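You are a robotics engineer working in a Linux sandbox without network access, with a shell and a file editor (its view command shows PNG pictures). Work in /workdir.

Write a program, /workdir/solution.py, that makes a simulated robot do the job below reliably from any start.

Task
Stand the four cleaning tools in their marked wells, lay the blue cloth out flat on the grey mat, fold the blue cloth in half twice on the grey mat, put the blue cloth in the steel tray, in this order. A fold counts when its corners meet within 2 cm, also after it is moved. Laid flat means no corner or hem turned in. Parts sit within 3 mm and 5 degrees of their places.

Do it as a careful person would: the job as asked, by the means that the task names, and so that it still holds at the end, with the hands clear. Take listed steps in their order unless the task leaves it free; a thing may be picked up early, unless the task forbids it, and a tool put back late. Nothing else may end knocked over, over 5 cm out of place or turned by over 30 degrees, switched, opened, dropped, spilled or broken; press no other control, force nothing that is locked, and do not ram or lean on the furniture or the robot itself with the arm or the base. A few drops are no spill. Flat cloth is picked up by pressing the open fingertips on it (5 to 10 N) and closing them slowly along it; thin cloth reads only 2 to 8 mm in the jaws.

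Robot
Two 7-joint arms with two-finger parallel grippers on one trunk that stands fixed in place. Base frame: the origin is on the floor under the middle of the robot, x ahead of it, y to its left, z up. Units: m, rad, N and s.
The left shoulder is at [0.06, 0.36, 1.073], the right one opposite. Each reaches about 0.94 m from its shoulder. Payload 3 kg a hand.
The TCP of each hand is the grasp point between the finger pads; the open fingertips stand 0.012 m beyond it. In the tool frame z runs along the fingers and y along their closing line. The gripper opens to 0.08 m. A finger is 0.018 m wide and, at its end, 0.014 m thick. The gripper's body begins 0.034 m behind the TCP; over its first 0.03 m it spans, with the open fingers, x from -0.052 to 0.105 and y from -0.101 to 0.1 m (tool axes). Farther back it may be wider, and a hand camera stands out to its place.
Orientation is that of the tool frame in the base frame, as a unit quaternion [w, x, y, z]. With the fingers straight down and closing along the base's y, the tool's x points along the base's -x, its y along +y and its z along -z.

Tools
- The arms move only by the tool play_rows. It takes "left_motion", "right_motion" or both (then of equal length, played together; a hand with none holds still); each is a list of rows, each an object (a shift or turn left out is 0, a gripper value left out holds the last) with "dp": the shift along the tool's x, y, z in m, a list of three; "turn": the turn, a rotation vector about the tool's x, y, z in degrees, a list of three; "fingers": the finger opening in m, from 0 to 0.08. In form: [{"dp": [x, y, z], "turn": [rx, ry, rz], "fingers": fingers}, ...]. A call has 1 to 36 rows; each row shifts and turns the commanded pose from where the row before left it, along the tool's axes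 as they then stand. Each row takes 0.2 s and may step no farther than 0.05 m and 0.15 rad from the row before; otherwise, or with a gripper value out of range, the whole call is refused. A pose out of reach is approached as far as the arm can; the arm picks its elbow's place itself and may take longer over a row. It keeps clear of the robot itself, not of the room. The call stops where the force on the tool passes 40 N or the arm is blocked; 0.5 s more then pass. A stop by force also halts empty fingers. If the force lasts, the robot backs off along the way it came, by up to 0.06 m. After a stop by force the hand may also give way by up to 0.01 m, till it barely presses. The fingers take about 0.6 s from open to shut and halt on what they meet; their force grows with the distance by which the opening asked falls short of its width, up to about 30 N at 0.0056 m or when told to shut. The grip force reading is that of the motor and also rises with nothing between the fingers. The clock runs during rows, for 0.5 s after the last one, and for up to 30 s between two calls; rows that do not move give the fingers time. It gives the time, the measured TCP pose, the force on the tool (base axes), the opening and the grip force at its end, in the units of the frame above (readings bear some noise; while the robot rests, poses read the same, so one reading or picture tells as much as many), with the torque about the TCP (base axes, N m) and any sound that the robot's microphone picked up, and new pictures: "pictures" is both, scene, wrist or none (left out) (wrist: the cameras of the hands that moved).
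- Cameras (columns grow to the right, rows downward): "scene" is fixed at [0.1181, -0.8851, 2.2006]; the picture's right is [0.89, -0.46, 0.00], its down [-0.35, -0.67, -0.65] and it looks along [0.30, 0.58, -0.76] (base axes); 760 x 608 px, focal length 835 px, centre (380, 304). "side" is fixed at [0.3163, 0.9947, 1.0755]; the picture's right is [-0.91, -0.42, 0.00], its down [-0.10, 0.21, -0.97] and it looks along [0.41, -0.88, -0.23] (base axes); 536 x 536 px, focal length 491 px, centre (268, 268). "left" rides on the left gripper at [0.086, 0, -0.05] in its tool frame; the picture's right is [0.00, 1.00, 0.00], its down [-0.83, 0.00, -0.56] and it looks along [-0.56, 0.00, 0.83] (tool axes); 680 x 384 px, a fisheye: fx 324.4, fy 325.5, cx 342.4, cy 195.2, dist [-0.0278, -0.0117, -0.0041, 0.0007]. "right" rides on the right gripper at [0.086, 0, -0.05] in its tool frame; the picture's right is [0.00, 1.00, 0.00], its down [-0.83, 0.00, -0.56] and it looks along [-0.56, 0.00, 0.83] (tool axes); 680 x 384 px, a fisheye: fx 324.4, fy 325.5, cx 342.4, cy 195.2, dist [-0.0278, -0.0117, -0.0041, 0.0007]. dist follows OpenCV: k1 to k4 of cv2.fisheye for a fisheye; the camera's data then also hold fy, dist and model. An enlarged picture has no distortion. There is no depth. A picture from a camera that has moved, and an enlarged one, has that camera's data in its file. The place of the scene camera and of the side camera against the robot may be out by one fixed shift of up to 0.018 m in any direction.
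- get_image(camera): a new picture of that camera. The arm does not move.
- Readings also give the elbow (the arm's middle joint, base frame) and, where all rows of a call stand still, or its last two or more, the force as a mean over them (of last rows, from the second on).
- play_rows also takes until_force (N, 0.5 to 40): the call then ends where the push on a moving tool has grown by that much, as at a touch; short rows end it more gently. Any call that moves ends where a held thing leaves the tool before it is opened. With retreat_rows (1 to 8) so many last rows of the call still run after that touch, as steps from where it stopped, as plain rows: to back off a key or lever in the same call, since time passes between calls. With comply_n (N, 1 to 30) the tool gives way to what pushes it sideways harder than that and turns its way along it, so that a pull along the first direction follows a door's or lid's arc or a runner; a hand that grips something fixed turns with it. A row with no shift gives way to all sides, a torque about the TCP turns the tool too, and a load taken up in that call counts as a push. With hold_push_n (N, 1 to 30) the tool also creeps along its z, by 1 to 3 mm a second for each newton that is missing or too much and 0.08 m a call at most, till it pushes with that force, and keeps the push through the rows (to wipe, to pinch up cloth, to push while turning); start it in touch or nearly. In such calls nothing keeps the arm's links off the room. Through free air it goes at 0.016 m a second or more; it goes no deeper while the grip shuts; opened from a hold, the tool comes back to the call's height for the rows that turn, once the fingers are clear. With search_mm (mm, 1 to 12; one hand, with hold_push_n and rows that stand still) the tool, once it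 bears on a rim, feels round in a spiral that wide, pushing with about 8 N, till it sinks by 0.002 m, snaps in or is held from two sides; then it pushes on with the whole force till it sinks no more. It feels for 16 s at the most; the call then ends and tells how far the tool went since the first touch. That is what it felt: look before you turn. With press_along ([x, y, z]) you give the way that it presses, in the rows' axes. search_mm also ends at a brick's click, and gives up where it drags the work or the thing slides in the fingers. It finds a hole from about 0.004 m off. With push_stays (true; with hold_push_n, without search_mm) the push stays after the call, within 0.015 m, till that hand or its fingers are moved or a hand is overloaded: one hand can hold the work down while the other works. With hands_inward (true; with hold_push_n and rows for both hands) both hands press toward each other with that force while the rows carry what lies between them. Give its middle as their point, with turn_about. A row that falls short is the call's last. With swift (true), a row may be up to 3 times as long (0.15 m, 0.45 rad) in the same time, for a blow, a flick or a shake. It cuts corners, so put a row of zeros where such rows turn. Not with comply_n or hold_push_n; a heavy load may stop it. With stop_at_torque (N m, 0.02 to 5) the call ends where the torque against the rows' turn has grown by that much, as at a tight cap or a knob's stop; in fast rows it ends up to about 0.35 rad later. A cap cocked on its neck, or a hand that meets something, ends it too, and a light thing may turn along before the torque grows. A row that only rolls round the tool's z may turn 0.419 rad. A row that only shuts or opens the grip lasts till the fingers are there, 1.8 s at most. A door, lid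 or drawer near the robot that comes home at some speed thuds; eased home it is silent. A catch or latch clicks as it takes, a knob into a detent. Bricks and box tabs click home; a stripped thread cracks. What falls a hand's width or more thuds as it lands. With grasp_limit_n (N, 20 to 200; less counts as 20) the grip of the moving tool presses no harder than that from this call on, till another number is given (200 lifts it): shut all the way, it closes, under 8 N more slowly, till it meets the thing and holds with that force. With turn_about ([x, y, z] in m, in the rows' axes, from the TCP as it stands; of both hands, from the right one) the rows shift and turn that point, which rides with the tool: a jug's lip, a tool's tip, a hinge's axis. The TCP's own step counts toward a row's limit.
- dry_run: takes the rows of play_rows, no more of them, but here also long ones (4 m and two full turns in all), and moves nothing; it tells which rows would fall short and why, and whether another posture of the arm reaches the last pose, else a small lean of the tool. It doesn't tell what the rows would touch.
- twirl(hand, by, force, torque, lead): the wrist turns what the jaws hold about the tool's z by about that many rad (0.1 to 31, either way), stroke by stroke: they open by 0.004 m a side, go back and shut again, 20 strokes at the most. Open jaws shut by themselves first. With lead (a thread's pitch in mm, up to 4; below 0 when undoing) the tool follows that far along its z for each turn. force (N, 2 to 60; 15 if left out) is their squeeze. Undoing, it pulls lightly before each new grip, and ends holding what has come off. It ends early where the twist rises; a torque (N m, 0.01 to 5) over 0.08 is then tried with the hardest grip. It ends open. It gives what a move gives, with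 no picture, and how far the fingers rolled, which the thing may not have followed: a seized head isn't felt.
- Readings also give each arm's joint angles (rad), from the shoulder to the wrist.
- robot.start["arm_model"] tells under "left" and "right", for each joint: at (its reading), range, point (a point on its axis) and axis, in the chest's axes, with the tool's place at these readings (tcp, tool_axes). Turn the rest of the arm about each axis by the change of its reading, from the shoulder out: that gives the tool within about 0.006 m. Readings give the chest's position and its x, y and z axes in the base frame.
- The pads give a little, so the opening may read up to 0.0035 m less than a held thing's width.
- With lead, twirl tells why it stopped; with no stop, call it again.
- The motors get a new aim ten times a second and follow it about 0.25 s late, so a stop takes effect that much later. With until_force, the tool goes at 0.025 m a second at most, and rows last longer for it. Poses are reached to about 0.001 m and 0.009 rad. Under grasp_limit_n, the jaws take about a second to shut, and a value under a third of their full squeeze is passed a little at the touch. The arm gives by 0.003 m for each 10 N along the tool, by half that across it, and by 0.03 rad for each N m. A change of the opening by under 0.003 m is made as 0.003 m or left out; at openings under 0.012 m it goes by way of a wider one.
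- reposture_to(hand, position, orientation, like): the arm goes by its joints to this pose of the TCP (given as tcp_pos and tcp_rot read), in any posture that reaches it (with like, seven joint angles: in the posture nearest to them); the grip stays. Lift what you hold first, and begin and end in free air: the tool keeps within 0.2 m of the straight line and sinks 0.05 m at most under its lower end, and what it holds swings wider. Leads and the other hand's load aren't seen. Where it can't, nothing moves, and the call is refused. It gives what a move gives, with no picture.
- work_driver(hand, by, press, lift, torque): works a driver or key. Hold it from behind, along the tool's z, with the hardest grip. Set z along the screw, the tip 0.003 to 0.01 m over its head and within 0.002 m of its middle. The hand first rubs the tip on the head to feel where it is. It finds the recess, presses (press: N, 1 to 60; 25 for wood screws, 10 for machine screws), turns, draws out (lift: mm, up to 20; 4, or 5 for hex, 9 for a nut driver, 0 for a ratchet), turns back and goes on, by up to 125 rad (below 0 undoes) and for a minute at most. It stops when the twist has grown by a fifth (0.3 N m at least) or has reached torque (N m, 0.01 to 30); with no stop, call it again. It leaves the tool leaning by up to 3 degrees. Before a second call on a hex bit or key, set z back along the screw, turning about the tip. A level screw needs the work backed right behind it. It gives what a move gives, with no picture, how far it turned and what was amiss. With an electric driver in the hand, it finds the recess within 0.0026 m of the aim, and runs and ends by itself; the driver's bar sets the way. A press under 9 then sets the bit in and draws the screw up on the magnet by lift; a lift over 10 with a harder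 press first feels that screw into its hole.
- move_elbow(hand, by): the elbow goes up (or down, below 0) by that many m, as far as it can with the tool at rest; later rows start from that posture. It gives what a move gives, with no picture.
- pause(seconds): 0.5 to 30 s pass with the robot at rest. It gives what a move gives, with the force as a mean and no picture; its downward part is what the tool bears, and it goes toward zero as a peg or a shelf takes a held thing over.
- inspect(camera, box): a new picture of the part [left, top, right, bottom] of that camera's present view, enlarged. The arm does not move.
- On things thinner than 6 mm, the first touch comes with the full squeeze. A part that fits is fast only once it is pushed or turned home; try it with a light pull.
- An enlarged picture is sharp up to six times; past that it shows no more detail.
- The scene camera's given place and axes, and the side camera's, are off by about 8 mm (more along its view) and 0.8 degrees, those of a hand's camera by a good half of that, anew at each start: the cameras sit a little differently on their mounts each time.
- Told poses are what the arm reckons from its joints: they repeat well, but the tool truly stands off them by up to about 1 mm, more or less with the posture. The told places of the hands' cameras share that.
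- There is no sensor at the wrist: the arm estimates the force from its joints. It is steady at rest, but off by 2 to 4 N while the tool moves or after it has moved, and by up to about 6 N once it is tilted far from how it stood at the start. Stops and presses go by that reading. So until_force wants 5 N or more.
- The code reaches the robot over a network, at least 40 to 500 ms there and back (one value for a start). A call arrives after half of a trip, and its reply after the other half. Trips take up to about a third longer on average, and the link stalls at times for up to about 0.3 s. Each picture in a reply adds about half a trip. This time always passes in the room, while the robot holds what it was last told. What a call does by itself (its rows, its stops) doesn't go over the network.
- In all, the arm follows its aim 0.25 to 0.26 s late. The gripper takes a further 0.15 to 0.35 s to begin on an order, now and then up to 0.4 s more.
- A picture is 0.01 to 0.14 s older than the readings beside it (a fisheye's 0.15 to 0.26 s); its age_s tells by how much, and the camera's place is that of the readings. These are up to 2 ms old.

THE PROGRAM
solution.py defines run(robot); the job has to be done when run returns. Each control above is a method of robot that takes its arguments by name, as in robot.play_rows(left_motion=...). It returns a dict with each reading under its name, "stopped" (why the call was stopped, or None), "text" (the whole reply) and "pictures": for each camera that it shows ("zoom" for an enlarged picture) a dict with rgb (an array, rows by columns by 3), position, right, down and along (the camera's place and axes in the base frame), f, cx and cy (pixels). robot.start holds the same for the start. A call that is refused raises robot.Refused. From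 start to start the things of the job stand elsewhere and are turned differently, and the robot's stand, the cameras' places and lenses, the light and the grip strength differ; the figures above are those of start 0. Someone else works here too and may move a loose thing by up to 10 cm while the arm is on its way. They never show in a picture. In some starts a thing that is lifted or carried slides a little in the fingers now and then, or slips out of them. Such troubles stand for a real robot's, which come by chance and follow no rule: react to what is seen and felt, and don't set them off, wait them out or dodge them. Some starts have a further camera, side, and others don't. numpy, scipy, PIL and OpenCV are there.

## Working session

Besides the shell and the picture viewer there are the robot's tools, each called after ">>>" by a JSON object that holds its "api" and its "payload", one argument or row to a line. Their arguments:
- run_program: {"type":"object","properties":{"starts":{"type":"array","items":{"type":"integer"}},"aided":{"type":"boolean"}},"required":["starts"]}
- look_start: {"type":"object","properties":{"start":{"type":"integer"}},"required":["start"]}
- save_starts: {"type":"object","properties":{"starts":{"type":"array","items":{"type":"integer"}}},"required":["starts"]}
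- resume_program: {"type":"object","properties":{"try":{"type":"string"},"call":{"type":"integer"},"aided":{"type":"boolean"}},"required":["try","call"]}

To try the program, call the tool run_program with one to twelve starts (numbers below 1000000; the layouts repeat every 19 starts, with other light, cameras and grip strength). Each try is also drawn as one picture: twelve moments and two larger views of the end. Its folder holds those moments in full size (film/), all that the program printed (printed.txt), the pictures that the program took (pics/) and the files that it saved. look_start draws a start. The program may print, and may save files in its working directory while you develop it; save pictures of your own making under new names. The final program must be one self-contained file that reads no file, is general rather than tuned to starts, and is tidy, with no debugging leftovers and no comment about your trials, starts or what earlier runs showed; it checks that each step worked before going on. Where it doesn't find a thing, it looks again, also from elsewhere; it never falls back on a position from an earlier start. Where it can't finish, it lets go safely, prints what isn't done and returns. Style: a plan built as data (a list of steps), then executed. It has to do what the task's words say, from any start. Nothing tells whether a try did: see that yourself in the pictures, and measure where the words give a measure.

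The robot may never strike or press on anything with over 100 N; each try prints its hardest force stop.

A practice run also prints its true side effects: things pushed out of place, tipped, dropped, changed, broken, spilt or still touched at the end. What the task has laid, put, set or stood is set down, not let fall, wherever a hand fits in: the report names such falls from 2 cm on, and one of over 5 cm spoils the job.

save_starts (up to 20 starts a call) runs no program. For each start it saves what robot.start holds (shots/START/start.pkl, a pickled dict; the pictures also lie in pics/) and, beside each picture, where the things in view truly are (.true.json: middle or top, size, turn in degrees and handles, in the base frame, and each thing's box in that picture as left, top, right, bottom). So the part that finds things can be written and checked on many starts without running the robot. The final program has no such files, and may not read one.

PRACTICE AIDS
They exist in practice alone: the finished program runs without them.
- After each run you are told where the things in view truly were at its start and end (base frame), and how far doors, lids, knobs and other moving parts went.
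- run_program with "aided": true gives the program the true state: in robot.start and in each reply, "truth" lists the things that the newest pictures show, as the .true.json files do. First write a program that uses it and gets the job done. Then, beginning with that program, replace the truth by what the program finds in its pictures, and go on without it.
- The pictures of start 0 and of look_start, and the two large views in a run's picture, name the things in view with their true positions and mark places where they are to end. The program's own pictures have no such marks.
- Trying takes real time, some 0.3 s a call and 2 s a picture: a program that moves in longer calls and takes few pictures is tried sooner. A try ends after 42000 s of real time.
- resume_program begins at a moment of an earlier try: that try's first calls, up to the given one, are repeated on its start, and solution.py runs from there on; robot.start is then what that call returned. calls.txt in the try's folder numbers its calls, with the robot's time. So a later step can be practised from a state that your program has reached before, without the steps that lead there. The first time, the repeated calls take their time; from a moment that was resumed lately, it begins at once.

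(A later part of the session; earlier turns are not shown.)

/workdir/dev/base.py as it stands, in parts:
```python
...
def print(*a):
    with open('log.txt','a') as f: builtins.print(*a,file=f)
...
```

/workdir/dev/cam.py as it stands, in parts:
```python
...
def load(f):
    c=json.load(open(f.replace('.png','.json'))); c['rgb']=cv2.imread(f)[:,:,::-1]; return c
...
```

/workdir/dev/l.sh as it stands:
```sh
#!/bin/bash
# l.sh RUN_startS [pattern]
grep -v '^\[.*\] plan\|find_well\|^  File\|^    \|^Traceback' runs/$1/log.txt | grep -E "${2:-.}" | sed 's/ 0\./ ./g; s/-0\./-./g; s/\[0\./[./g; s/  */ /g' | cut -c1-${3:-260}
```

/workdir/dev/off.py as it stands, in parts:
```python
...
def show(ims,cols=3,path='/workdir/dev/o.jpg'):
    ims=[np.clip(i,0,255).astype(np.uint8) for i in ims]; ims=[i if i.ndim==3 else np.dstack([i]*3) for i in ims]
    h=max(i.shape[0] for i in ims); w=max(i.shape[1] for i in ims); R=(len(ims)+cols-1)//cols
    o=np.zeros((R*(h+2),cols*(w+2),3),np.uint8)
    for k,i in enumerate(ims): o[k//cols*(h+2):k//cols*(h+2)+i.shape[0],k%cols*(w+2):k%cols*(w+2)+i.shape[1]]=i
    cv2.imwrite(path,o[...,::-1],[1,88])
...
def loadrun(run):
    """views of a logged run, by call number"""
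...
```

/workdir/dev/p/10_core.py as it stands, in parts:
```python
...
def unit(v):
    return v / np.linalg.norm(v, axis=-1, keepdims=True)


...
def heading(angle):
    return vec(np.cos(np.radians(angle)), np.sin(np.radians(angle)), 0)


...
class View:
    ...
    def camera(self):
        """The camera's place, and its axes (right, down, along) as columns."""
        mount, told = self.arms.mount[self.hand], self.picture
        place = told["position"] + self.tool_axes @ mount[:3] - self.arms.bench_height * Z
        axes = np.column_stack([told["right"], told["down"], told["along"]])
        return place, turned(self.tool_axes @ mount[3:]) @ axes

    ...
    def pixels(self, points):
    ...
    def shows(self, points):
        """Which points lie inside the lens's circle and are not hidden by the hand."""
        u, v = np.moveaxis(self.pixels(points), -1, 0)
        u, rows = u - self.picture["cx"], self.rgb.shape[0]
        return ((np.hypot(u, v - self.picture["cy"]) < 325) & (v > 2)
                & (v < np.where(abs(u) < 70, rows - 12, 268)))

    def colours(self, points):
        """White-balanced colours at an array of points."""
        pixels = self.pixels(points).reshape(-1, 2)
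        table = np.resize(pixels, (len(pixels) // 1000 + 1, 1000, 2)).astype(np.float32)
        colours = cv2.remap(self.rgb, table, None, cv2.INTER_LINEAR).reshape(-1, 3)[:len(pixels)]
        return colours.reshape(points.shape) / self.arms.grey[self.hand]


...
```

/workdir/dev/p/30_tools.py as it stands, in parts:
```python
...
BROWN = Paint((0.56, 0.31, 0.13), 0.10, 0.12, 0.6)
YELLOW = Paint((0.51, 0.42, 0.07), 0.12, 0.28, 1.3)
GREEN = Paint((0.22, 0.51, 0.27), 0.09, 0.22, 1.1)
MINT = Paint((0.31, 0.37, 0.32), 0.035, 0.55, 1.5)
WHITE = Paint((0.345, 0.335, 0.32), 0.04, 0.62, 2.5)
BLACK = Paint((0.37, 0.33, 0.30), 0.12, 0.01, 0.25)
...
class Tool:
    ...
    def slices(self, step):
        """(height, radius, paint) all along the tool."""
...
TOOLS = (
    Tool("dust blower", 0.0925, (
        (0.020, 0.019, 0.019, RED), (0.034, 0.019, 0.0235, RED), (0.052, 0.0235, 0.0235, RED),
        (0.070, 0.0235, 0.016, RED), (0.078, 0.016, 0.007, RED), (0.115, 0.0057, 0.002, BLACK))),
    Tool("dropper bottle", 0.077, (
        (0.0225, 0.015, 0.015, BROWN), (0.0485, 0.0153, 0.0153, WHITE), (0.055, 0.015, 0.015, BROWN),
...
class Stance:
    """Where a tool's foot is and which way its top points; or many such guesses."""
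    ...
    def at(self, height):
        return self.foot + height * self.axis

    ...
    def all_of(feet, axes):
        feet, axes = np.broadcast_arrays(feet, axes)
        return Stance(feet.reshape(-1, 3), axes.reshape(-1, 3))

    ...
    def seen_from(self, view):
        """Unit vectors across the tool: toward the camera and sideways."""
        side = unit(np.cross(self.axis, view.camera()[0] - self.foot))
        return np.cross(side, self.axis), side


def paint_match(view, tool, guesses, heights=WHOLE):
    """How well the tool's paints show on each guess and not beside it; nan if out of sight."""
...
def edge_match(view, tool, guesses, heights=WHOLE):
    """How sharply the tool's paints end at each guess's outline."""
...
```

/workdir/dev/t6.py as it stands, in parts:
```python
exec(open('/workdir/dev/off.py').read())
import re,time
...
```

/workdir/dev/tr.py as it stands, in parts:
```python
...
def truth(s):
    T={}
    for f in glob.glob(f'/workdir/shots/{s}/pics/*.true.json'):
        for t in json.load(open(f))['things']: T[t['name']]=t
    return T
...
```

>>> {"api": "run_program", "payload": {
  "starts": [11,13,14,15,6,18],
  "aided": true
}}

```text
start 11: the program ran to its end; ended at 1538 s after 438 calls; force stops 0; side effects: none; picture: runs/033_start11/film.png
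truly, at the start (base frame, m): dust blower middle [0.499, 0.408, 0.797], turned 115.0 degrees; dropper bottle middle [0.567, 0.418, 0.785], turned 75.0 degrees; swab tube middle [0.844, 0.401, 0.789], turned -60.0 degrees; lens brush middle [0.719, 0.486, 0.791], turned -106.0 degrees; blue cloth middle [0.551, -0.213, 0.746], its own corners [[0.476, -0.318, 0.741], [0.627, -0.367, 0.741], [0.552, -0.127, 0.746], [0.489, -0.054, 0.743]], 51% lying open; grey mat top [0.668, 0.115, 0.742], turned -90.0 degrees; steel tray top [0.813, -0.21, 0.744], turned -90.0 degrees; steel tray middle [0.813, -0.21, 0.752], turned -90.0 degrees; thumb nut middle [0.668, 0.648, 0.746], turned 90.0 degrees; thumb nut middle [0.738, 0.648, 0.746], turned 90.0 degrees
truly, at the end (base frame, m): dust blower middle [0.474, 0.184, 0.764], turned -115.0 degrees; dropper bottle middle [0.581, 0.122, 0.757], turned -25.0 degrees; swab tube middle [0.354, 0.908, 0.751], turned 105.0 degrees; lens brush middle [0.197, 0.108, 0.054], turned 129.0 degrees; blue cloth middle [0.551, -0.213, 0.746], its own corners [[0.476, -0.318, 0.741], [0.627, -0.367, 0.741], [0.552, -0.127, 0.746], [0.489, -0.054, 0.743]], 51% lying open; grey mat top [0.668, 0.115, 0.742], turned -90.0 degrees; steel tray top [0.813, -0.21, 0.744], turned -90.0 degrees; thumb nut middle [0.668, 0.648, 0.746], turned 90.0 degrees; thumb nut middle [0.738, 0.648, 0.746], turned 90.0 degrees; cooling plate middle [0.693, 0.748, 0.745], turned -90.0 degrees
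TROUBLE test drop
TROUBLE the hand met something on its way down to the dropper bottle
TROUBLE the hand met something on its way down to the dropper bottle
TROUBLE the hand met something on its way down to the lens brush
TROUBLE the lens brush is not where it should be
TROUBLE the lens brush is not where it should be
TROUBLE test drop
TROUBLE test drop
TROUBLE the dust blower is not in its well
TROUBLE the dust blower is not where it should be
TROUBLE the dust blower is not where it should be
TROUBLE the dust blower is not in its well

start 13: the program ran to its end; ended at 2118 s after 722 calls; force stops 0; side effects: none; picture: runs/033_start13/film.png
truly, at the start (base frame, m): dust blower middle [0.578, 0.412, 0.797], turned -40.0 degrees; dropper bottle middle [0.818, 0.45, 0.785], turned 50.0 degrees; swab tube middle [0.785, 0.385, 0.789], turned -88.0 degrees; lens brush middle [0.65, 0.427, 0.791], turned -62.0 degrees; blue cloth middle [0.588, -0.295, 0.746], its own corners [[0.517, -0.403, 0.741], [0.67, -0.446, 0.741], [0.582, -0.214, 0.75], [0.522, -0.139, 0.741]], 52% lying open; grey mat top [0.718, 0.065, 0.742], turned -90.0 degrees; steel tray top [0.863, -0.26, 0.744], turned -90.0 degrees; steel tray middle [0.863, -0.26, 0.752], turned -90.0 degrees
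truly, at the end (base frame, m): dust blower middle [0.825, 0.295, 0.803], turned -40.0 degrees; dropper bottle middle [0.593, 0.023, 0.757], turned 162.0 degrees; swab tube middle [0.63, 0.002, 0.791], turned -133.0 degrees; lens brush middle [0.62, 0.126, 0.75], turned -21.0 degrees; blue cloth middle [0.588, -0.295, 0.746], its own corners [[0.517, -0.403, 0.741], [0.67, -0.446, 0.741], [0.582, -0.214, 0.75], [0.522, -0.139, 0.741]], 52% lying open; grey mat top [0.718, 0.065, 0.742], turned -90.0 degrees; steel tray top [0.863, -0.26, 0.744], turned -90.0 degrees; leaflet middle [1.017, 0.213, 0.873], turned -91.0 degrees
TROUBLE test drop
TROUBLE test drop
TROUBLE test drop
TROUBLE test drop
TROUBLE the dropper bottle is not where it should be
TROUBLE the dropper bottle is not where it should be
TROUBLE the dropper bottle is not where it should be
TROUBLE the dropper bottle is not where it should be
TROUBLE the hand met something on its way down to the swab tube
TROUBLE the hand met something on its way down to the swab tube
TROUBLE the dropper bottle is not in its well
TROUBLE the lens brush is not where it should be

start 14: the program ran to its end; ended at 1014 s after 308 calls; force stops 0; side effects: none; picture: runs/033_start14/film.png
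truly, at the start (base frame, m): dust blower middle [0.789, 0.495, 0.797], turned -8.0 degrees; dropper bottle middle [0.702, 0.55, 0.785], turned 155.0 degrees; swab tube middle [0.646, 0.509, 0.789], turned -107.0 degrees; lens brush middle [0.524, 0.487, 0.791], turned -70.0 degrees; blue cloth middle [0.539, -0.182, 0.746], its own corners [[0.468, -0.293, 0.741], [0.624, -0.333, 0.741], [0.533, -0.1, 0.749], [0.469, -0.028, 0.741]], 51% lying open; grey mat top [0.618, 0.165, 0.742], turned -90.0 degrees; steel tray top [0.763, -0.16, 0.744], turned -90.0 degrees; thumb nut middle [0.618, 0.698, 0.746], turned 90.0 degrees; thumb nut middle [0.688, 0.698, 0.746], turned 90.0 degrees; steel tray middle [0.763, -0.16, 0.752], turned -90.0 degrees; thumb nut middle [0.758, 0.698, 0.746], turned 90.0 degrees
truly, at the end (base frame, m): dust blower middle [0.789, 0.495, 0.797], turned -8.0 degrees; dropper bottle middle [0.529, 0.242, 0.787], turned 22.0 degrees; swab tube middle [0.528, 0.095, 0.791], turned 17.0 degrees; lens brush middle [0.524, 0.487, 0.791], turned -70.0 degrees; blue cloth middle [0.539, -0.182, 0.746], its own corners [[0.468, -0.293, 0.741], [0.624, -0.333, 0.741], [0.533, -0.1, 0.749], [0.469, -0.028, 0.741]], 51% lying open; grey mat top [0.618, 0.165, 0.742], turned -90.0 degrees; steel tray top [0.763, -0.16, 0.744], turned -90.0 degrees; leaflet middle [0.921, 0.233, 0.873], turned -88.0 degrees
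TROUBLE test drop
TROUBLE test drop
TROUBLE the dropper bottle is not where it should be
TROUBLE the dropper bottle is not where it should be
TROUBLE the dropper bottle is not where it should be
TROUBLE the dropper bottle is not where it should be
TROUBLE the dropper bottle is not where it should be
TROUBLE the dropper bottle is not where it should be
TROUBLE the dropper bottle is not where it should be
TROUBLE the dropper bottle is not where it should be
TROUBLE the dropper bottle is not where it should be
TROUBLE the dropper bottle is not where it should be

start 15: the program ran to its end; ended at 1843 s after 532 calls; force stops 0; side effects: none; picture: runs/033_start15/film.png
truly, at the start (base frame, m): dust blower middle [0.574, 0.466, 0.797], turned -129.0 degrees; dropper bottle middle [0.662, 0.485, 0.785], turned -38.0 degrees; swab tube middle [0.71, 0.428, 0.789], turned -74.0 degrees; lens brush middle [0.731, 0.468, 0.791], turned -92.0 degrees; blue cloth middle [0.546, -0.241, 0.746], its own corners [[0.464, -0.341, 0.741], [0.613, -0.4, 0.741], [0.55, -0.159, 0.749], [0.495, -0.079, 0.741]], 51% lying open; grey mat top [0.668, 0.115, 0.742], turned -90.0 degrees; steel tray top [0.813, -0.21, 0.744], turned -90.0 degrees; thumb nut middle [0.668, 0.648, 0.746], turned 90.0 degrees; thumb nut middle [0.738, 0.648, 0.746], turned 90.0 degrees; steel tray middle [0.813, -0.21, 0.752], turned -90.0 degrees
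truly, at the end (base frame, m): dust blower middle [0.636, 0.258, 0.765], turned 95.0 degrees; dropper bottle middle [0.577, 0.136, 0.787], turned 63.0 degrees; swab tube middle [0.89, -0.062, 0.751], turned -44.0 degrees; lens brush middle [0.573, 0.345, 0.798], turned 79.0 degrees; blue cloth middle [0.546, -0.241, 0.746], its own corners [[0.464, -0.341, 0.741], [0.613, -0.4, 0.741], [0.55, -0.159, 0.749], [0.495, -0.079, 0.741]], 51% lying open; grey mat top [0.668, 0.115, 0.742], turned -90.0 degrees; steel tray top [0.813, -0.21, 0.744], turned -90.0 degrees; steel tray middle [0.813, -0.21, 0.752], turned -90.0 degrees; leaflet middle [0.987, 0.228, 0.873], turned -84.0 degrees
TROUBLE test drop
TROUBLE test drop
TROUBLE test drop
TROUBLE test drop
TROUBLE the swab tube is not where it should be
TROUBLE the fingers missed the lens brush
TROUBLE there is no room to take the fallen swab tube
TROUBLE there is no room to take the fallen swab tube
TROUBLE there is no room to take the fallen swab tube
TROUBLE the dropper bottle is not where it should be
TROUBLE there is no room to take the fallen swab tube
TROUBLE there is no room to take the fallen swab tube

start 6: the program ran to its end; ended at 1358 s after 469 calls; force stops 0; side effects: none; picture: runs/033_start6/film.png
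truly, at the start (base frame, m): dust blower middle [0.578, 0.46, 0.797], turned 70.0 degrees; dropper bottle middle [0.649, 0.495, 0.785], turned -121.0 degrees; swab tube middle [0.854, 0.47, 0.789], turned -86.0 degrees; lens brush middle [0.752, 0.453, 0.791], turned -117.0 degrees; blue cloth middle [0.628, -0.226, 0.746], its own corners [[0.56, -0.337, 0.741], [0.715, -0.374, 0.741], [0.619, -0.145, 0.749], [0.555, -0.073, 0.741]], 52% lying open; grey mat top [0.768, 0.115, 0.742], turned -90.0 degrees; steel tray top [0.913, -0.21, 0.744], turned -90.0 degrees; steel tray middle [0.913, -0.21, 0.752], turned -90.0 degrees
truly, at the end (base frame, m): dust blower middle [0.595, 0.025, 0.766], turned 112.0 degrees; dropper bottle middle [0.802, 0.345, 0.791], turned -67.0 degrees; swab tube middle [0.734, 0.345, 0.795], turned 101.0 degrees; lens brush middle [0.693, 0.341, 0.804], turned -111.0 degrees; blue cloth middle [0.628, -0.226, 0.746], its own corners [[0.56, -0.337, 0.741], [0.715, -0.374, 0.741], [0.619, -0.145, 0.749], [0.555, -0.073, 0.741]], 52% lying open; grey mat top [0.768, 0.115, 0.742], turned -90.0 degrees; steel tray top [0.913, -0.21, 0.744], turned -90.0 degrees; leaflet middle [1.075, 0.167, 0.873], turned -90.0 degrees
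TROUBLE test drop
TROUBLE test drop
TROUBLE test drop
TROUBLE the fingers missed the swab tube
TROUBLE test drop
TROUBLE the dust blower is not where it should be
TROUBLE the fingers missed the dust blower
TROUBLE the fingers missed the dust blower
TROUBLE the dust blower is not where it should be
TROUBLE the fingers missed the dust blower
TROUBLE the fingers missed the dust blower
TROUBLE stopped in row 15 (left hand): the held thing left the tool; the commanded pose is now the measured one

start 18: the program ran to its end; ended at 1881 s after 509 calls; force stops 0; side effects: ck swabs on the floor; picture: runs/033_start18/film.png
truly, at the start (base frame, m): dust blower middle [0.717, 0.352, 0.797], turned -40.0 degrees; dropper bottle middle [0.74, 0.433, 0.785], turned 156.0 degrees; swab tube middle [0.602, 0.435, 0.789], turned -95.0 degrees; lens brush middle [0.535, 0.392, 0.791], turned -89.0 degrees; blue cloth middle [0.418, -0.266, 0.746], its own corners [[0.351, -0.378, 0.741], [0.507, -0.414, 0.741], [0.409, -0.185, 0.749], [0.344, -0.113, 0.741]], 51% lying open; grey mat top [0.568, 0.065, 0.742], turned -90.0 degrees; steel tray top [0.713, -0.26, 0.744], turned -90.0 degrees; steel tray middle [0.713, -0.26, 0.752], turned -90.0 degrees; thumb nut middle [0.568, 0.598, 0.746], turned 90.0 degrees
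truly, at the end (base frame, m): dust blower middle [0.489, 0.1, 0.765], turned -34.0 degrees; dropper bottle middle [0.486, 0.004, 0.757], turned 139.0 degrees; swab tube middle [0.187, 0.21, 0.012], turned -96.0 degrees; lens brush middle [0.472, 0.294, 0.798], turned -175.0 degrees; blue cloth middle [0.418, -0.266, 0.746], its own corners [[0.351, -0.378, 0.741], [0.507, -0.414, 0.741], [0.409, -0.185, 0.749], [0.344, -0.113, 0.741]], 51% lying open; grey mat top [0.568, 0.065, 0.742], turned -90.0 degrees; steel tray top [0.713, -0.26, 0.744], turned -90.0 degrees; thumb nut middle [0.568, 0.598, 0.746], turned 90.0 degrees; thumb nut middle [0.638, 0.598, 0.746], turned 90.0 degrees; cooling plate middle [0.593, 0.697, 0.745], turned -90.0 degrees
TROUBLE test drop
TROUBLE test drop
TROUBLE test drop
TROUBLE test drop
TROUBLE stopped in row 4 (left hand): the held thing left the tool; the commanded pose is now the measured one
TROUBLE the fingers missed the dust blower
TROUBLE stopped in row 4 (left hand): the held thing left the tool; the commanded pose is now the measured one
TROUBLE the swab tube is not where it should be
TROUBLE the dust blower is not in its well
TROUBLE the dust blower is not where it should be
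TROUBLE the dust blower is not in its well
TROUBLE the dust blower is not in its well
```

```bash
cd /workdir; dev/l.sh 033_start14 'find_tool|sight|take|rescue|DROP|feel' 200 | sed -n '8,34p'; echo; dev/l.sh 033_start11 'find_tool|sight|take|rescue|DROP|feel|STOP' 200 | sed -n '9,40p'
```

```text
[31 66s] TEST DROP dropper bottle 1.1190618204005598
[40 82s] find_tool ((V36, V38, V40), dust blower) -> (S([.7899 .4949 . ] [. . 1.]), .8455) | true [.789, .495, .797] tilt 0
[40 82s] find_tool ((V36, V38, V40), dropper bottle) -> (S([.6979 .4992 .0192] [-.372 -.927 -.058]), .5775) | true [.682, .46, .755] tilt 90
[40 82s] find_tool ((V36, V38, V40), swab tube) -> (S([.6469 .5083 . ] [. . 1.]), .9512) | true [.646, .509, .789] tilt 0
[40 82s] find_tool ((V36, V38, V40), lens brush) -> (S([.525 .4864 . ] [. . 1.]), 1.0162) | true [.524, .487, .791] tilt 0
[42 96s] sight (swab tube, S([.6469 .5083 . ] [. . 1.]), .0080) -> S([.6462 .5089 . ] [. . 1.]) | true [.646, .509, .789] tilt 0
[45 102s] feel_way (P([.6462 .5089 .09 ] y0 t[. .]), 6) -> False 
[46 103s] take (swab tube, P([.6469 .5083 .09 ] y0 t[. .]), .0400, .0500) -> S([. . .09] [ . . -1.]) | true [.646, .509, .789] tilt 0
[50 108s] TEST DROP swab tube 1.2785146601692385
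[59 125s] find_tool ((V55, V57, V59), dust blower) -> (S([.7894 .495 . ] [. . 1.]), .8557) | true [.789, .495, .797] tilt 0
[59 125s] find_tool ((V55, V57, V59), dropper bottle) -> (S([.7174 .4928 .0177] [-.367 -.929 -.047]), .5085) | true [.701, .453, .755] tilt 90
[59 125s] find_tool ((V55, V57, V59), swab tube) -> (S([.6197 .4722 .0194] [ .709 -.704 .045]), .6287) | true [.656, .438, .761] tilt 78
[59 125s] find_tool ((V55, V57, V59), lens brush) -> (S([.5247 .4864 . ] [. . 1.]), 1.0083) | true [.524, .487, .791] tilt 0
[66 154s] find_tool ((V55, V57, V59, V62, V64, V66), dropper bottle) -> (S([.7179 .4931 .0152] [-.373 -.928 -.01 ]), .6898) | true [.701, .453, .755] tilt 90
[73 182s] find_tool ((V69, V71, V73), swab tube) -> (S([.623 .4742 .0156] [ .649 -.749 .132]), .7143) | true [.656, .438, .761] tilt 78
[75 195s] sight (swab tube, S([.623 .4742 .0156] [ .649 -.749 .132]), .0080) -> S([.6241 .4754 .0156] [ .649 -.749 .132]) | true [.656, .438, .761] tilt 78
[78 203s] feel_way (P([.6435 .4529 .0196] y-49 t[10.6 9.2]), 6) -> False 
[79 204s] take (swab tube, P([.6424 .4517 .0196] y-49 t[10.6 9.2]), .0386, .1100) -> S([ .0279 -. .011 ] [-.93 -. -.368]) | true [.656, .437, .761] tilt 78
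[82 214s] feel_way (P([.5287 .1847 .004 ] y-111 t[20.2 -7.6]), 6, .0030) -> True 
[85 218s] rescue (swab tube) -> None | true [.523, .168, .754] tilt 89
[92 233s] find_tool ((V88, V90, V92), dropper bottle) -> (S([.7164 .4945 .0161] [-.369 -.929 -.026]), .6797) | true [.701, .454, .755] tilt 90
[94 246s] sight (dropper bottle, S([.7164 .4945 .0161] [-.369 -.929 -.026]), .0080) -> S([.7163 .4942 .0161] [-.369 -.929 -.026]) | true [.701, .454, .755] tilt 90
[97 254s] feel_way (P([.6997 .4524 .018 ] y68 t[. .]), 6) -> True 
[98 256s] take (dropper bottle, P([.6998 .4527 .018 ] y68 t[. .]), .0466, .1100) -> S([-.045 . .0019] [1. . .026]) | true [.7, .454, .755] tilt 90
[101 267s] feel_way (P([.5286 .2447 .0104] y-104 t[ 1.5 -.4]), 6, .0030) -> True 
[104 271s] rescue (dropper bottle) -> None | true [.528, .242, .757] tilt 90
[111 285s] find_tool ((V107, V109, V111), swab tube) -> (S([.5513 .2091 .0136] [-.351 -.936 .001]), .7789) | true [.534, .164, .754] tilt 89

[40 84s] find_tool ((V36, V38, V40), dust blower) -> (S([.4992 .4091 . ] [. . 1.]), .7727) | true [.499, .408, .797] tilt 0
[40 84s] find_tool ((V36, V38, V40), dropper bottle) -> (S([.6917 .4861 .0115] [ .981 -.191 .033]), .6417) | true [.734, .476, .755] tilt 90
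[40 84s] find_tool ((V36, V38, V40), swab tube) -> (S([.8437 .4017 . ] [. . 1.]), .9602) | true [.844, .401, .789] tilt 0
[40 84s] find_tool ((V36, V38, V40), lens brush) -> (S([.7196 .4947 .0119] [ .238 .968 -.081]), .4611) | true [.733, .546, .748] tilt 90
[47 104s] find_tool ((V36, V38, V40, V43, V45, V47), lens brush) -> (S([.74 .6395 .0105] [-.628 -.37 .685]), .6033) | true [.733, .546, .748] tilt 90
[54 131s] find_tool ((V50, V52, V54), dropper bottle) -> (S([.6921 .4855 .0161] [ .978 -.207 .017]), .8727) | true [.734, .476, .755] tilt 90
[56 140s] sight (dropper bottle, S([.6921 .4855 .0161] [ .978 -.207 .017]), .0080) -> S([.6924 .4855 .0161] [ .978 -.207 .017]) | true [.734, .476, .755] tilt 90
[59 142s] STOP stopped in row 23 (left hand): the force on the tool changed by as much as was asked; the commanded pose now l
[59 147s] feel_way (P([.7217 .4793 .018 ] y-12 t[. .]), 6) -> True 
[59 147s] take (., dropper bottle, P([.7214 .4793 .018 ] y-12 t[. .]), .0466, .1100) TROUBLE the hand met something on its way down to the dropper bottle
[59 147s] rescue (., dropper bottle) TROUBLE the hand met something on its way down to the dropper bottle
[68 162s] find_tool ((V64, V66, V68), dust blower) -> (S([.4989 .4091 . ] [. . 1.]), .8107) | true [.499, .408, .797] tilt 0
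[68 162s] find_tool ((V64, V66, V68), dropper bottle) -> (S([.6924 .4849 .0107] [ .979 -.192 .067]), .6352) | true [.734, .476, .755] tilt 90
[68 162s] find_tool ((V64, V66, V68), swab tube) -> (S([.8437 .4017 . ] [. . 1.]), .9472) | true [.844, .401, .789] tilt 0
[68 162s] find_tool ((V64, V66, V68), lens brush) -> (S([.7185 .4947 .0121] [ .238 .968 -.077]), .4464) | true [.732, .546, .748] tilt 90
[75 186s] find_tool ((V64, V66, V68, V71, V73, V75), lens brush) -> (S([.7208 .4948 .0093] [ .236 .969 -.067]), .4510) | true [.732, .546, .748] tilt 90
[86 222s] find_tool ((V64, V66, V68, V71, V73, V75), lens brush) -> (S([.7212 .4965 .0084] [ .241 .969 -.063]), .3735) | true [.732, .546, .748] tilt 90
[93 256s] find_tool ((V89, V91, V93), dropper bottle) -> (S([.6922 .4849 .0167] [ .98 -.201 .007]), .8786) | true [.734, .476, .755] tilt 90
[95 264s] sight (dropper bottle, S([.6922 .4849 .0167] [ .98 -.201 .007]), .0080) -> S([.6925 .4852 .0167] [ .98 -.201 .007]) | true [.734, .476, .755] tilt 90
[98 266s] STOP stopped in row 22 (left hand): the force on the tool changed by as much as was asked; the commanded pose now l
[98 271s] feel_way (P([.7219 .4792 .018 ] y-12 t[. .]), 6) -> True 
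[98 271s] take (., dropper bottle, P([.7216 .4789 .018 ] y-12 t[. .]), .0466, .1100) TROUBLE the hand met something on its way down to the dropper bottle
[98 271s] rescue (., dropper bottle) TROUBLE the hand met something on its way down to the dropper bottle
[107 287s] find_tool ((V103, V105, V107), dust blower) -> (S([.499 .4091 . ] [. . 1.]), .7911) | true [.499, .408, .797] tilt 0
[107 287s] find_tool ((V103, V105, V107), dropper bottle) -> (S([.6932 .4869 .0118] [ .974 -.223 .049]), .6071) | true [.734, .476, .755] tilt 90
[107 287s] find_tool ((V103, V105, V107), swab tube) -> (S([.844 .4017 . ] [. . 1.]), .9580) | true [.844, .401, .789] tilt 0
[107 287s] find_tool ((V103, V105, V107), lens brush) -> (S([.7238 .5426 .001 ] [-.698 -.147 .701]), .5895) | true [.733, .548, .748] tilt 90
[114 311s] find_tool ((V110, V112, V114), dropper bottle) -> (S([.6921 .4854 .014 ] [ .978 -.207 .032]), .8305) | true [.734, .476, .755] tilt 90
[116 319s] sight (dropper bottle, S([.6921 .4854 .014 ] [ .978 -.207 .032]), .0080) -> S([.692 .4856 .014 ] [ .978 -.207 .032]) | true [.734, .476, .755] tilt 90
[119 321s] STOP stopped in row 23 (left hand): the force on the tool changed by as much as was asked; the commanded pose now l
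[119 326s] feel_way (P([.7213 .4794 .018 ] y-12 t[ 5.8 27.4]), 6) -> True 
[120 328s] take (dropper bottle, P([.7214 .4792 .018 ] y-12 t[ 5.8 27.4]), .0466, .1100) -> S([ .0246 -. .0176] [-.868 -. -.497]) | true [.734, .477, .755] tilt 90
```

```bash
cd /workdir; cat > dev/t1.py <<'E'
exec(open('/workdir/dev/off.py').read())
S=[]
for s in (11,13,14,15,6,18):
    V=loadrun(f'033_start{s}'); seen={}
    for n,v in V.items():
        if n<15: continue
        for t in TOOLS:
            T=v.truth.get(t.name)
            if not T: continue
            c=np.array(T['centre'])-v.arms.bench_height*Z
            if c[2]<-0.01 or not v.shows(c[None])[0] or np.linalg.norm(c-v.camera()[0])>0.42 or v.opening<0.07: continue
            seen.setdefault((t.name,tuple((c*500).round()),T['tilt']),[]).append((v,c))
    for (name,key,tilt),L in seen.items():
        t=[x for x in TOOLS if x.name==name][0]; c=L[0][1]; vs=[x[0] for x in L][:7]
        if len(vs)<2: continue
        ax=np.array([np.sin(np.radians(tilt))*heading(a)+np.cos(np.radians(tilt))*Z for a in range(0,360,3)])
        g=Stance.all_of(c-t.length/2*ax,ax); sc=np.nansum([paint_match(v,t,g)+edge_match(v,t,g) for v in vs],0); st=g[sc.argmax()]
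        for v in vs:
            u,w=v.pixels(c).astype(int)
            S.append(dict(s=s,n=v.n,t=name,tilt=tilt,st=(st.foot,st.axis),score=paint_match(v,t,st[None])[0],im=np.pad(v.rgb,((60,60),(60,60),(0,0)))[w:w+120,u:u+120].astype(np.uint8)))
pickle.dump(S,open('dev/S.pkl','wb'))
ims=[]
for t in TOOLS:
  for up in (0,1):
    L=[x for x in S if x['t']==t.name and (x['tilt']<10)==up and np.isfinite(x['score'])]; L.sort(key=lambda x:x['score'])
    print(t.name,up,len(L),np.percentile([x['score'] for x in L],[5,25,50,75]).round(2))
    for x in [L[int(q*len(L))] for q in np.linspace(0.02,0.5,9)]:
        im=x['im'].copy(); cv2.putText(im,f"{x['s']}/{x['n']} {x['score']:.2f}",(0,10),0,0.38,(255,255,0)); ims.append(cv2.resize(im,None,fx=1.2,fy=1.2))
show(ims,9)
E
python3 dev/t1.py
```

```text
dust blower 0 65 [0.18 0.22 0.23 0.41]
dust blower 1 52 [0.32 0.6  0.73 0.82]
dropper bottle 0 116 [0.23 0.39 0.48 0.61]
dropper bottle 1 41 [0.34 0.4  0.65 0.81]
swab tube 0 108 [0.32 0.58 0.75 0.84]
swab tube 1 55 [0.52 0.76 0.87 0.91]
lens brush 0 140 [0.11 0.33 0.62 0.94]
lens brush 1 56 [0.47 0.79 0.94 0.99]
```

View /workdir/dev/o.jpg

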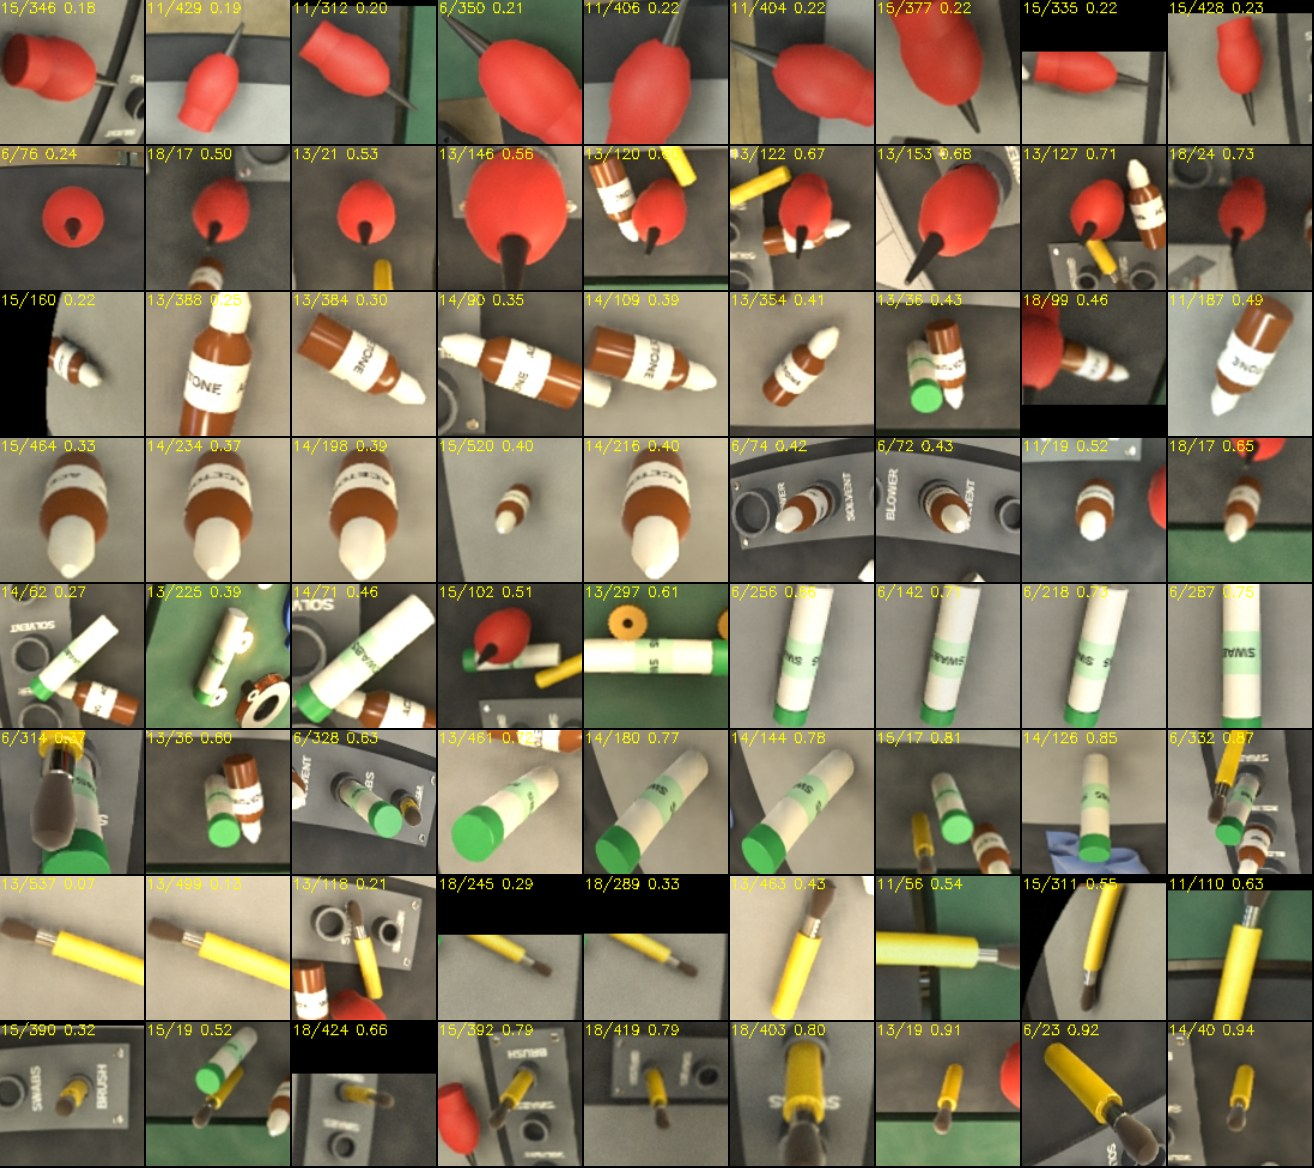

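```bash
cd /workdir; cat > dev/t2.py <<'E'
exec(open('/workdir/dev/off.py').read())
S=pickle.load(open('dev/S.pkl','rb')); names={id(globals()[k]):k for k in 'RED BROWN YELLOW GREEN MINT WHITE BLACK'.split()}
C={}
for s in (11,13,14,15,6,18):
    V=loadrun(f'033_start{s}')
    for x in S:
        if x['s']!=s or not np.isfinite(x['score']): continue
        v=V[x['n']]; t=[y for y in TOOLS if y.name==x['t']][0]; st=Stance(*x['st']); f,sd=st.seen_from(v)
        if abs(unit(v.camera()[0]-st.foot)@st.axis)>0.85: continue
        D={}
        for h,r,p in t.slices(0.006):
            if p: D.setdefault(names[id(p)],[]).extend(v.colours(np.array([st.at(h)+r*(0.87*f+k*0.5*sd) for k in (-1,1)])))
        for k,c in D.items(): C.setdefault((k,x['tilt']<10),[]).append(np.median(c,0))
for k in sorted(C):
    c=np.array(C[k]); L=c.mean(1); sh=c/c.sum(1,keepdims=True); a=sh[:,0]-(sh[:,1]+sh[:,2])/2; b=(sh[:,1]-sh[:,2])*0.866
    q=[3,15,50,85,97]
    print(k,len(c),'light',np.percentile(L,q).round(2),'hue',np.percentile(np.degrees(np.arctan2(b,a)),q).round(0),'sat',np.percentile(np.hypot(a,b),q).round(2))
E
python3 dev/t2.py; for s in 6 18; do dev/l.sh 033_start$s 'blower|STOP|fingers' 190 | grep -v '^\S* \S* find_tool ((V[0-9]*, V[0-9]*, V[0-9]*, ' | tail -n 42 | head -n 17; echo; done
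```

```text
('BLACK', False) 65 light [0.32 0.38 0.49 0.59 0.67] hue [-53.  19.  48. 145. 155.] sat [0.   0.01 0.03 0.05 0.06]
('BLACK', True) 13 light [0.21 0.22 0.26 0.28 0.3 ] hue [ 0.  6. 19. 38. 40.] sat [0.06 0.06 0.08 0.11 0.12]
('BROWN', False) 116 light [0.41 0.46 0.55 0.65 0.78] hue [18. 21. 23. 25. 26.] sat [0.13 0.24 0.31 0.34 0.35]
('BROWN', True) 6 light [0.33 0.35 0.37 0.41 0.41] hue [17. 21. 25. 27. 28.] sat [0.22 0.27 0.31 0.34 0.34]
('GREEN', False) 108 light [0.57 0.63 0.69 0.76 0.89] hue [122. 129. 132. 134. 137.] sat [0.16 0.2  0.25 0.28 0.29]
('GREEN', True) 24 light [0.39 0.41 0.46 0.53 0.59] hue [126. 130. 132. 134. 135.] sat [0.23 0.25 0.3  0.32 0.33]
('MINT', False) 108 light [0.73 1.21 1.32 1.43 1.54] hue [  6. 115. 130. 141. 163.] sat [0.03 0.04 0.05 0.06 0.07]
('MINT', True) 24 light [0.75 0.83 0.95 1.04 1.14] hue [107. 114. 129. 138. 150.] sat [0.05 0.06 0.06 0.07 0.07]
('RED', False) 65 light [0.59 0.65 0.73 0.81 0.89] hue [2. 2. 3. 4. 4.] sat [0.35 0.38 0.41 0.43 0.45]
('RED', True) 13 light [0.41 0.43 0.45 0.49 0.57] hue [3. 3. 4. 5. 5.] sat [0.34 0.36 0.45 0.47 0.48]
('WHITE', False) 224 light [1.08 1.32 1.45 1.57 1.67] hue [-170. -154. -130.   85.  173.] sat [0.   0.01 0.02 0.04 0.07]
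('WHITE', True) 30 light [0.8  0.96 1.07 1.13 1.21] hue [-153.    3.   48.   89.  148.] sat [0.   0.01 0.01 0.03 0.04]
('YELLOW', False) 135 light [0.82 0.89 1.05 1.17 1.26] hue [49. 50. 55. 66. 67.] sat [0.16 0.21 0.3  0.38 0.44]
('YELLOW', True) 19 light [0.58 0.59 0.63 0.76 0.87] hue [48. 48. 50. 53. 89.] sat [0.26 0.37 0.43 0.47 0.48]
[339 863s] TROUBLE the dust blower is not where it should be
[347 889s] find_tool ((V343, V345, V347), dust blower) -> (S([.586 .5355 .0042] [ .816 -.377 .437]), .6460) | true [.56, .562, .764] tilt 90
[354 922s] find_tool ((V350, V352, V354), dust blower) -> (S([.5451 .5493 .016 ] [ .993 -.119 -.015]), .6264) | true [.56, .562, .764] tilt 90
[356 943s] sight (dust blower, S([.5451 .5493 .016 ] [ .993 -.119 -.015]), .0080) -> S([.5339 .5439 .016 ] [ .993 -.119 -.015]) | true [.56, .562, .764] tilt 90
[360 953s] fingers 0 -> [(0.0, 20.8)] P([.6252 .5327 .0169] y-7 t[ 5. 41.6])
[360 953s] take (., dust blower, P([.6369 .5383 .018 ] y-7 t[ 5. 41.7]), .0323, .1100) TROUBLE the fingers missed the dust blower
[360 953s] rescue (., dust blower) TROUBLE the fingers missed the dust blower
[360 953s] TROUBLE the fingers missed the dust blower
[369 972s] find_tool ((V365, V367, V369), dust blower) -> (S([.5608 .5778 .022 ] [ .79 -.611 -.039]), .5735) | true [.572, .574, .764] tilt 90
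[376 1003s] find_tool ((V372, V374, V376), dust blower) -> (S([.5554 .5806 .024 ] [ .917 -.399 -.023]), .6269) | true [.572, .574, .764] tilt 90
[378 1020s] sight (dust blower, S([.5554 .5806 .024 ] [ .917 -.399 -.023]), .0080) -> S([.5566 .5769 .024 ] [ .917 -.399 -.023]) | true [.572, .574, .764] tilt 90
[382 1031s] fingers 0 -> [(0.0, 20.9)] P([.6412 .5405 .0227] y-24 t[16.8 38.5])
[382 1031s] take (., dust blower, P([.6402 .5437 .0219] y-24 t[16.8 38.5]), .0323, .1100) TROUBLE the fingers missed the dust blower
[382 1031s] rescue (., dust blower) TROUBLE the fingers missed the dust blower
[382 1031s] TROUBLE the fingers missed the dust blower
[391 1050s] find_tool ((V387, V389, V391), dust blower) -> (S([.5615 .5827 .0186] [ .817 -.574 -.058]), .5753) | true [.572, .574, .764] tilt 90
[398 1084s] find_tool ((V394, V396, V398), dust blower) -> (S([.5566 .5574 .0184] [ .987 -.16 -.001]), .6018) | true [.572, .574, .764] tilt 90

[144 454s] sight (dust blower, S([.7183 .3512 . ] [. . 1.]), .0080) -> S([.7175 .3521 . ] [. . 1.]) | true [.717, .352, .797] tilt 0
[148 460s] fingers 0 -> [(0.0076, 44.4)] P([.7183 .3519 .0933] y0 t[-.1 -.2])
[148 460s] take (dust blower, P([.7183 .3512 .0925] y0 t[. .]), .0268, .0500) -> S([. . .0925] [ . . -1.]) | true [.717, .352, .798] tilt 1
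[148 460s] route (dust blower, S([. . .0925] [ . . -1.]), P([.6758 .2941 .0985] y0 t[. .])) -> (P([.7183 .3519 .1305] y0 t[-.1 -.2]), P([.6971 .323 .1305] y0 t[-.1 -.1]), P([.6758 .2941 .130
[151 464s] TEST DROP dust blower .8787383232967014
[160 480s] find_tool ((V156, V158, V160), dust blower) -> (S([.6636 .3367 .0036] [-.505 -.251 .826]), .5376) | true [.684, .396, .763] tilt 90
[192 628s] fingers 0 -> [(0.0286, 43.4)] P([.8687 .4512 .0191] y-170 t[ 2.3 -13.9])
[194 630s] STOP stopped in row 4 (left hand): the held thing left the tool; the commanded pose is now the measured one
[204 653s] find_tool ((V200, V202, V204), dust blower) -> (S([.666 .3442 .0069] [-.564 -.289 .774]), .5616) | true [.684, .396, .763] tilt 90
[218 730s] find_tool ((V214, V216, V218), dust blower) -> (S([.6831 .3964 .0258] [-.146 -.955 .26 ]), .6320) | true [.684, .396, .763] tilt 90
[220 751s] sight (dust blower, S([.6831 .3964 .0258] [-.146 -.955 .26 ]), .0080) -> S([.6856 .4059 .0258] [-.146 -.955 .26 ]) | true [.684, .396, .763] tilt 90
[224 760s] fingers 0 -> [(0.0, 33.8)] P([.6724 .3178 .0507] y-98 t[27.8 -4.2])
[224 760s] take (., dust blower, P([.6696 .3081 .0498] y-99 t[27.7 -4.2]), .0323, .1100) TROUBLE the fingers missed the dust blower
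[224 760s] rescue (., dust blower) TROUBLE the fingers missed the dust blower
[224 760s] TROUBLE the fingers missed the dust blower
[233 779s] find_tool ((V229, V231, V233), dust blower) -> (S([.6616 .338 .0066] [-.513 -.261 .818]), .5497) | true [.684, .396, .763] tilt 90
[265 944s] fingers 0 -> [(0.0284, 44.1)] P([.827 .4437 .0179] y-171 t[.2 .1])
```

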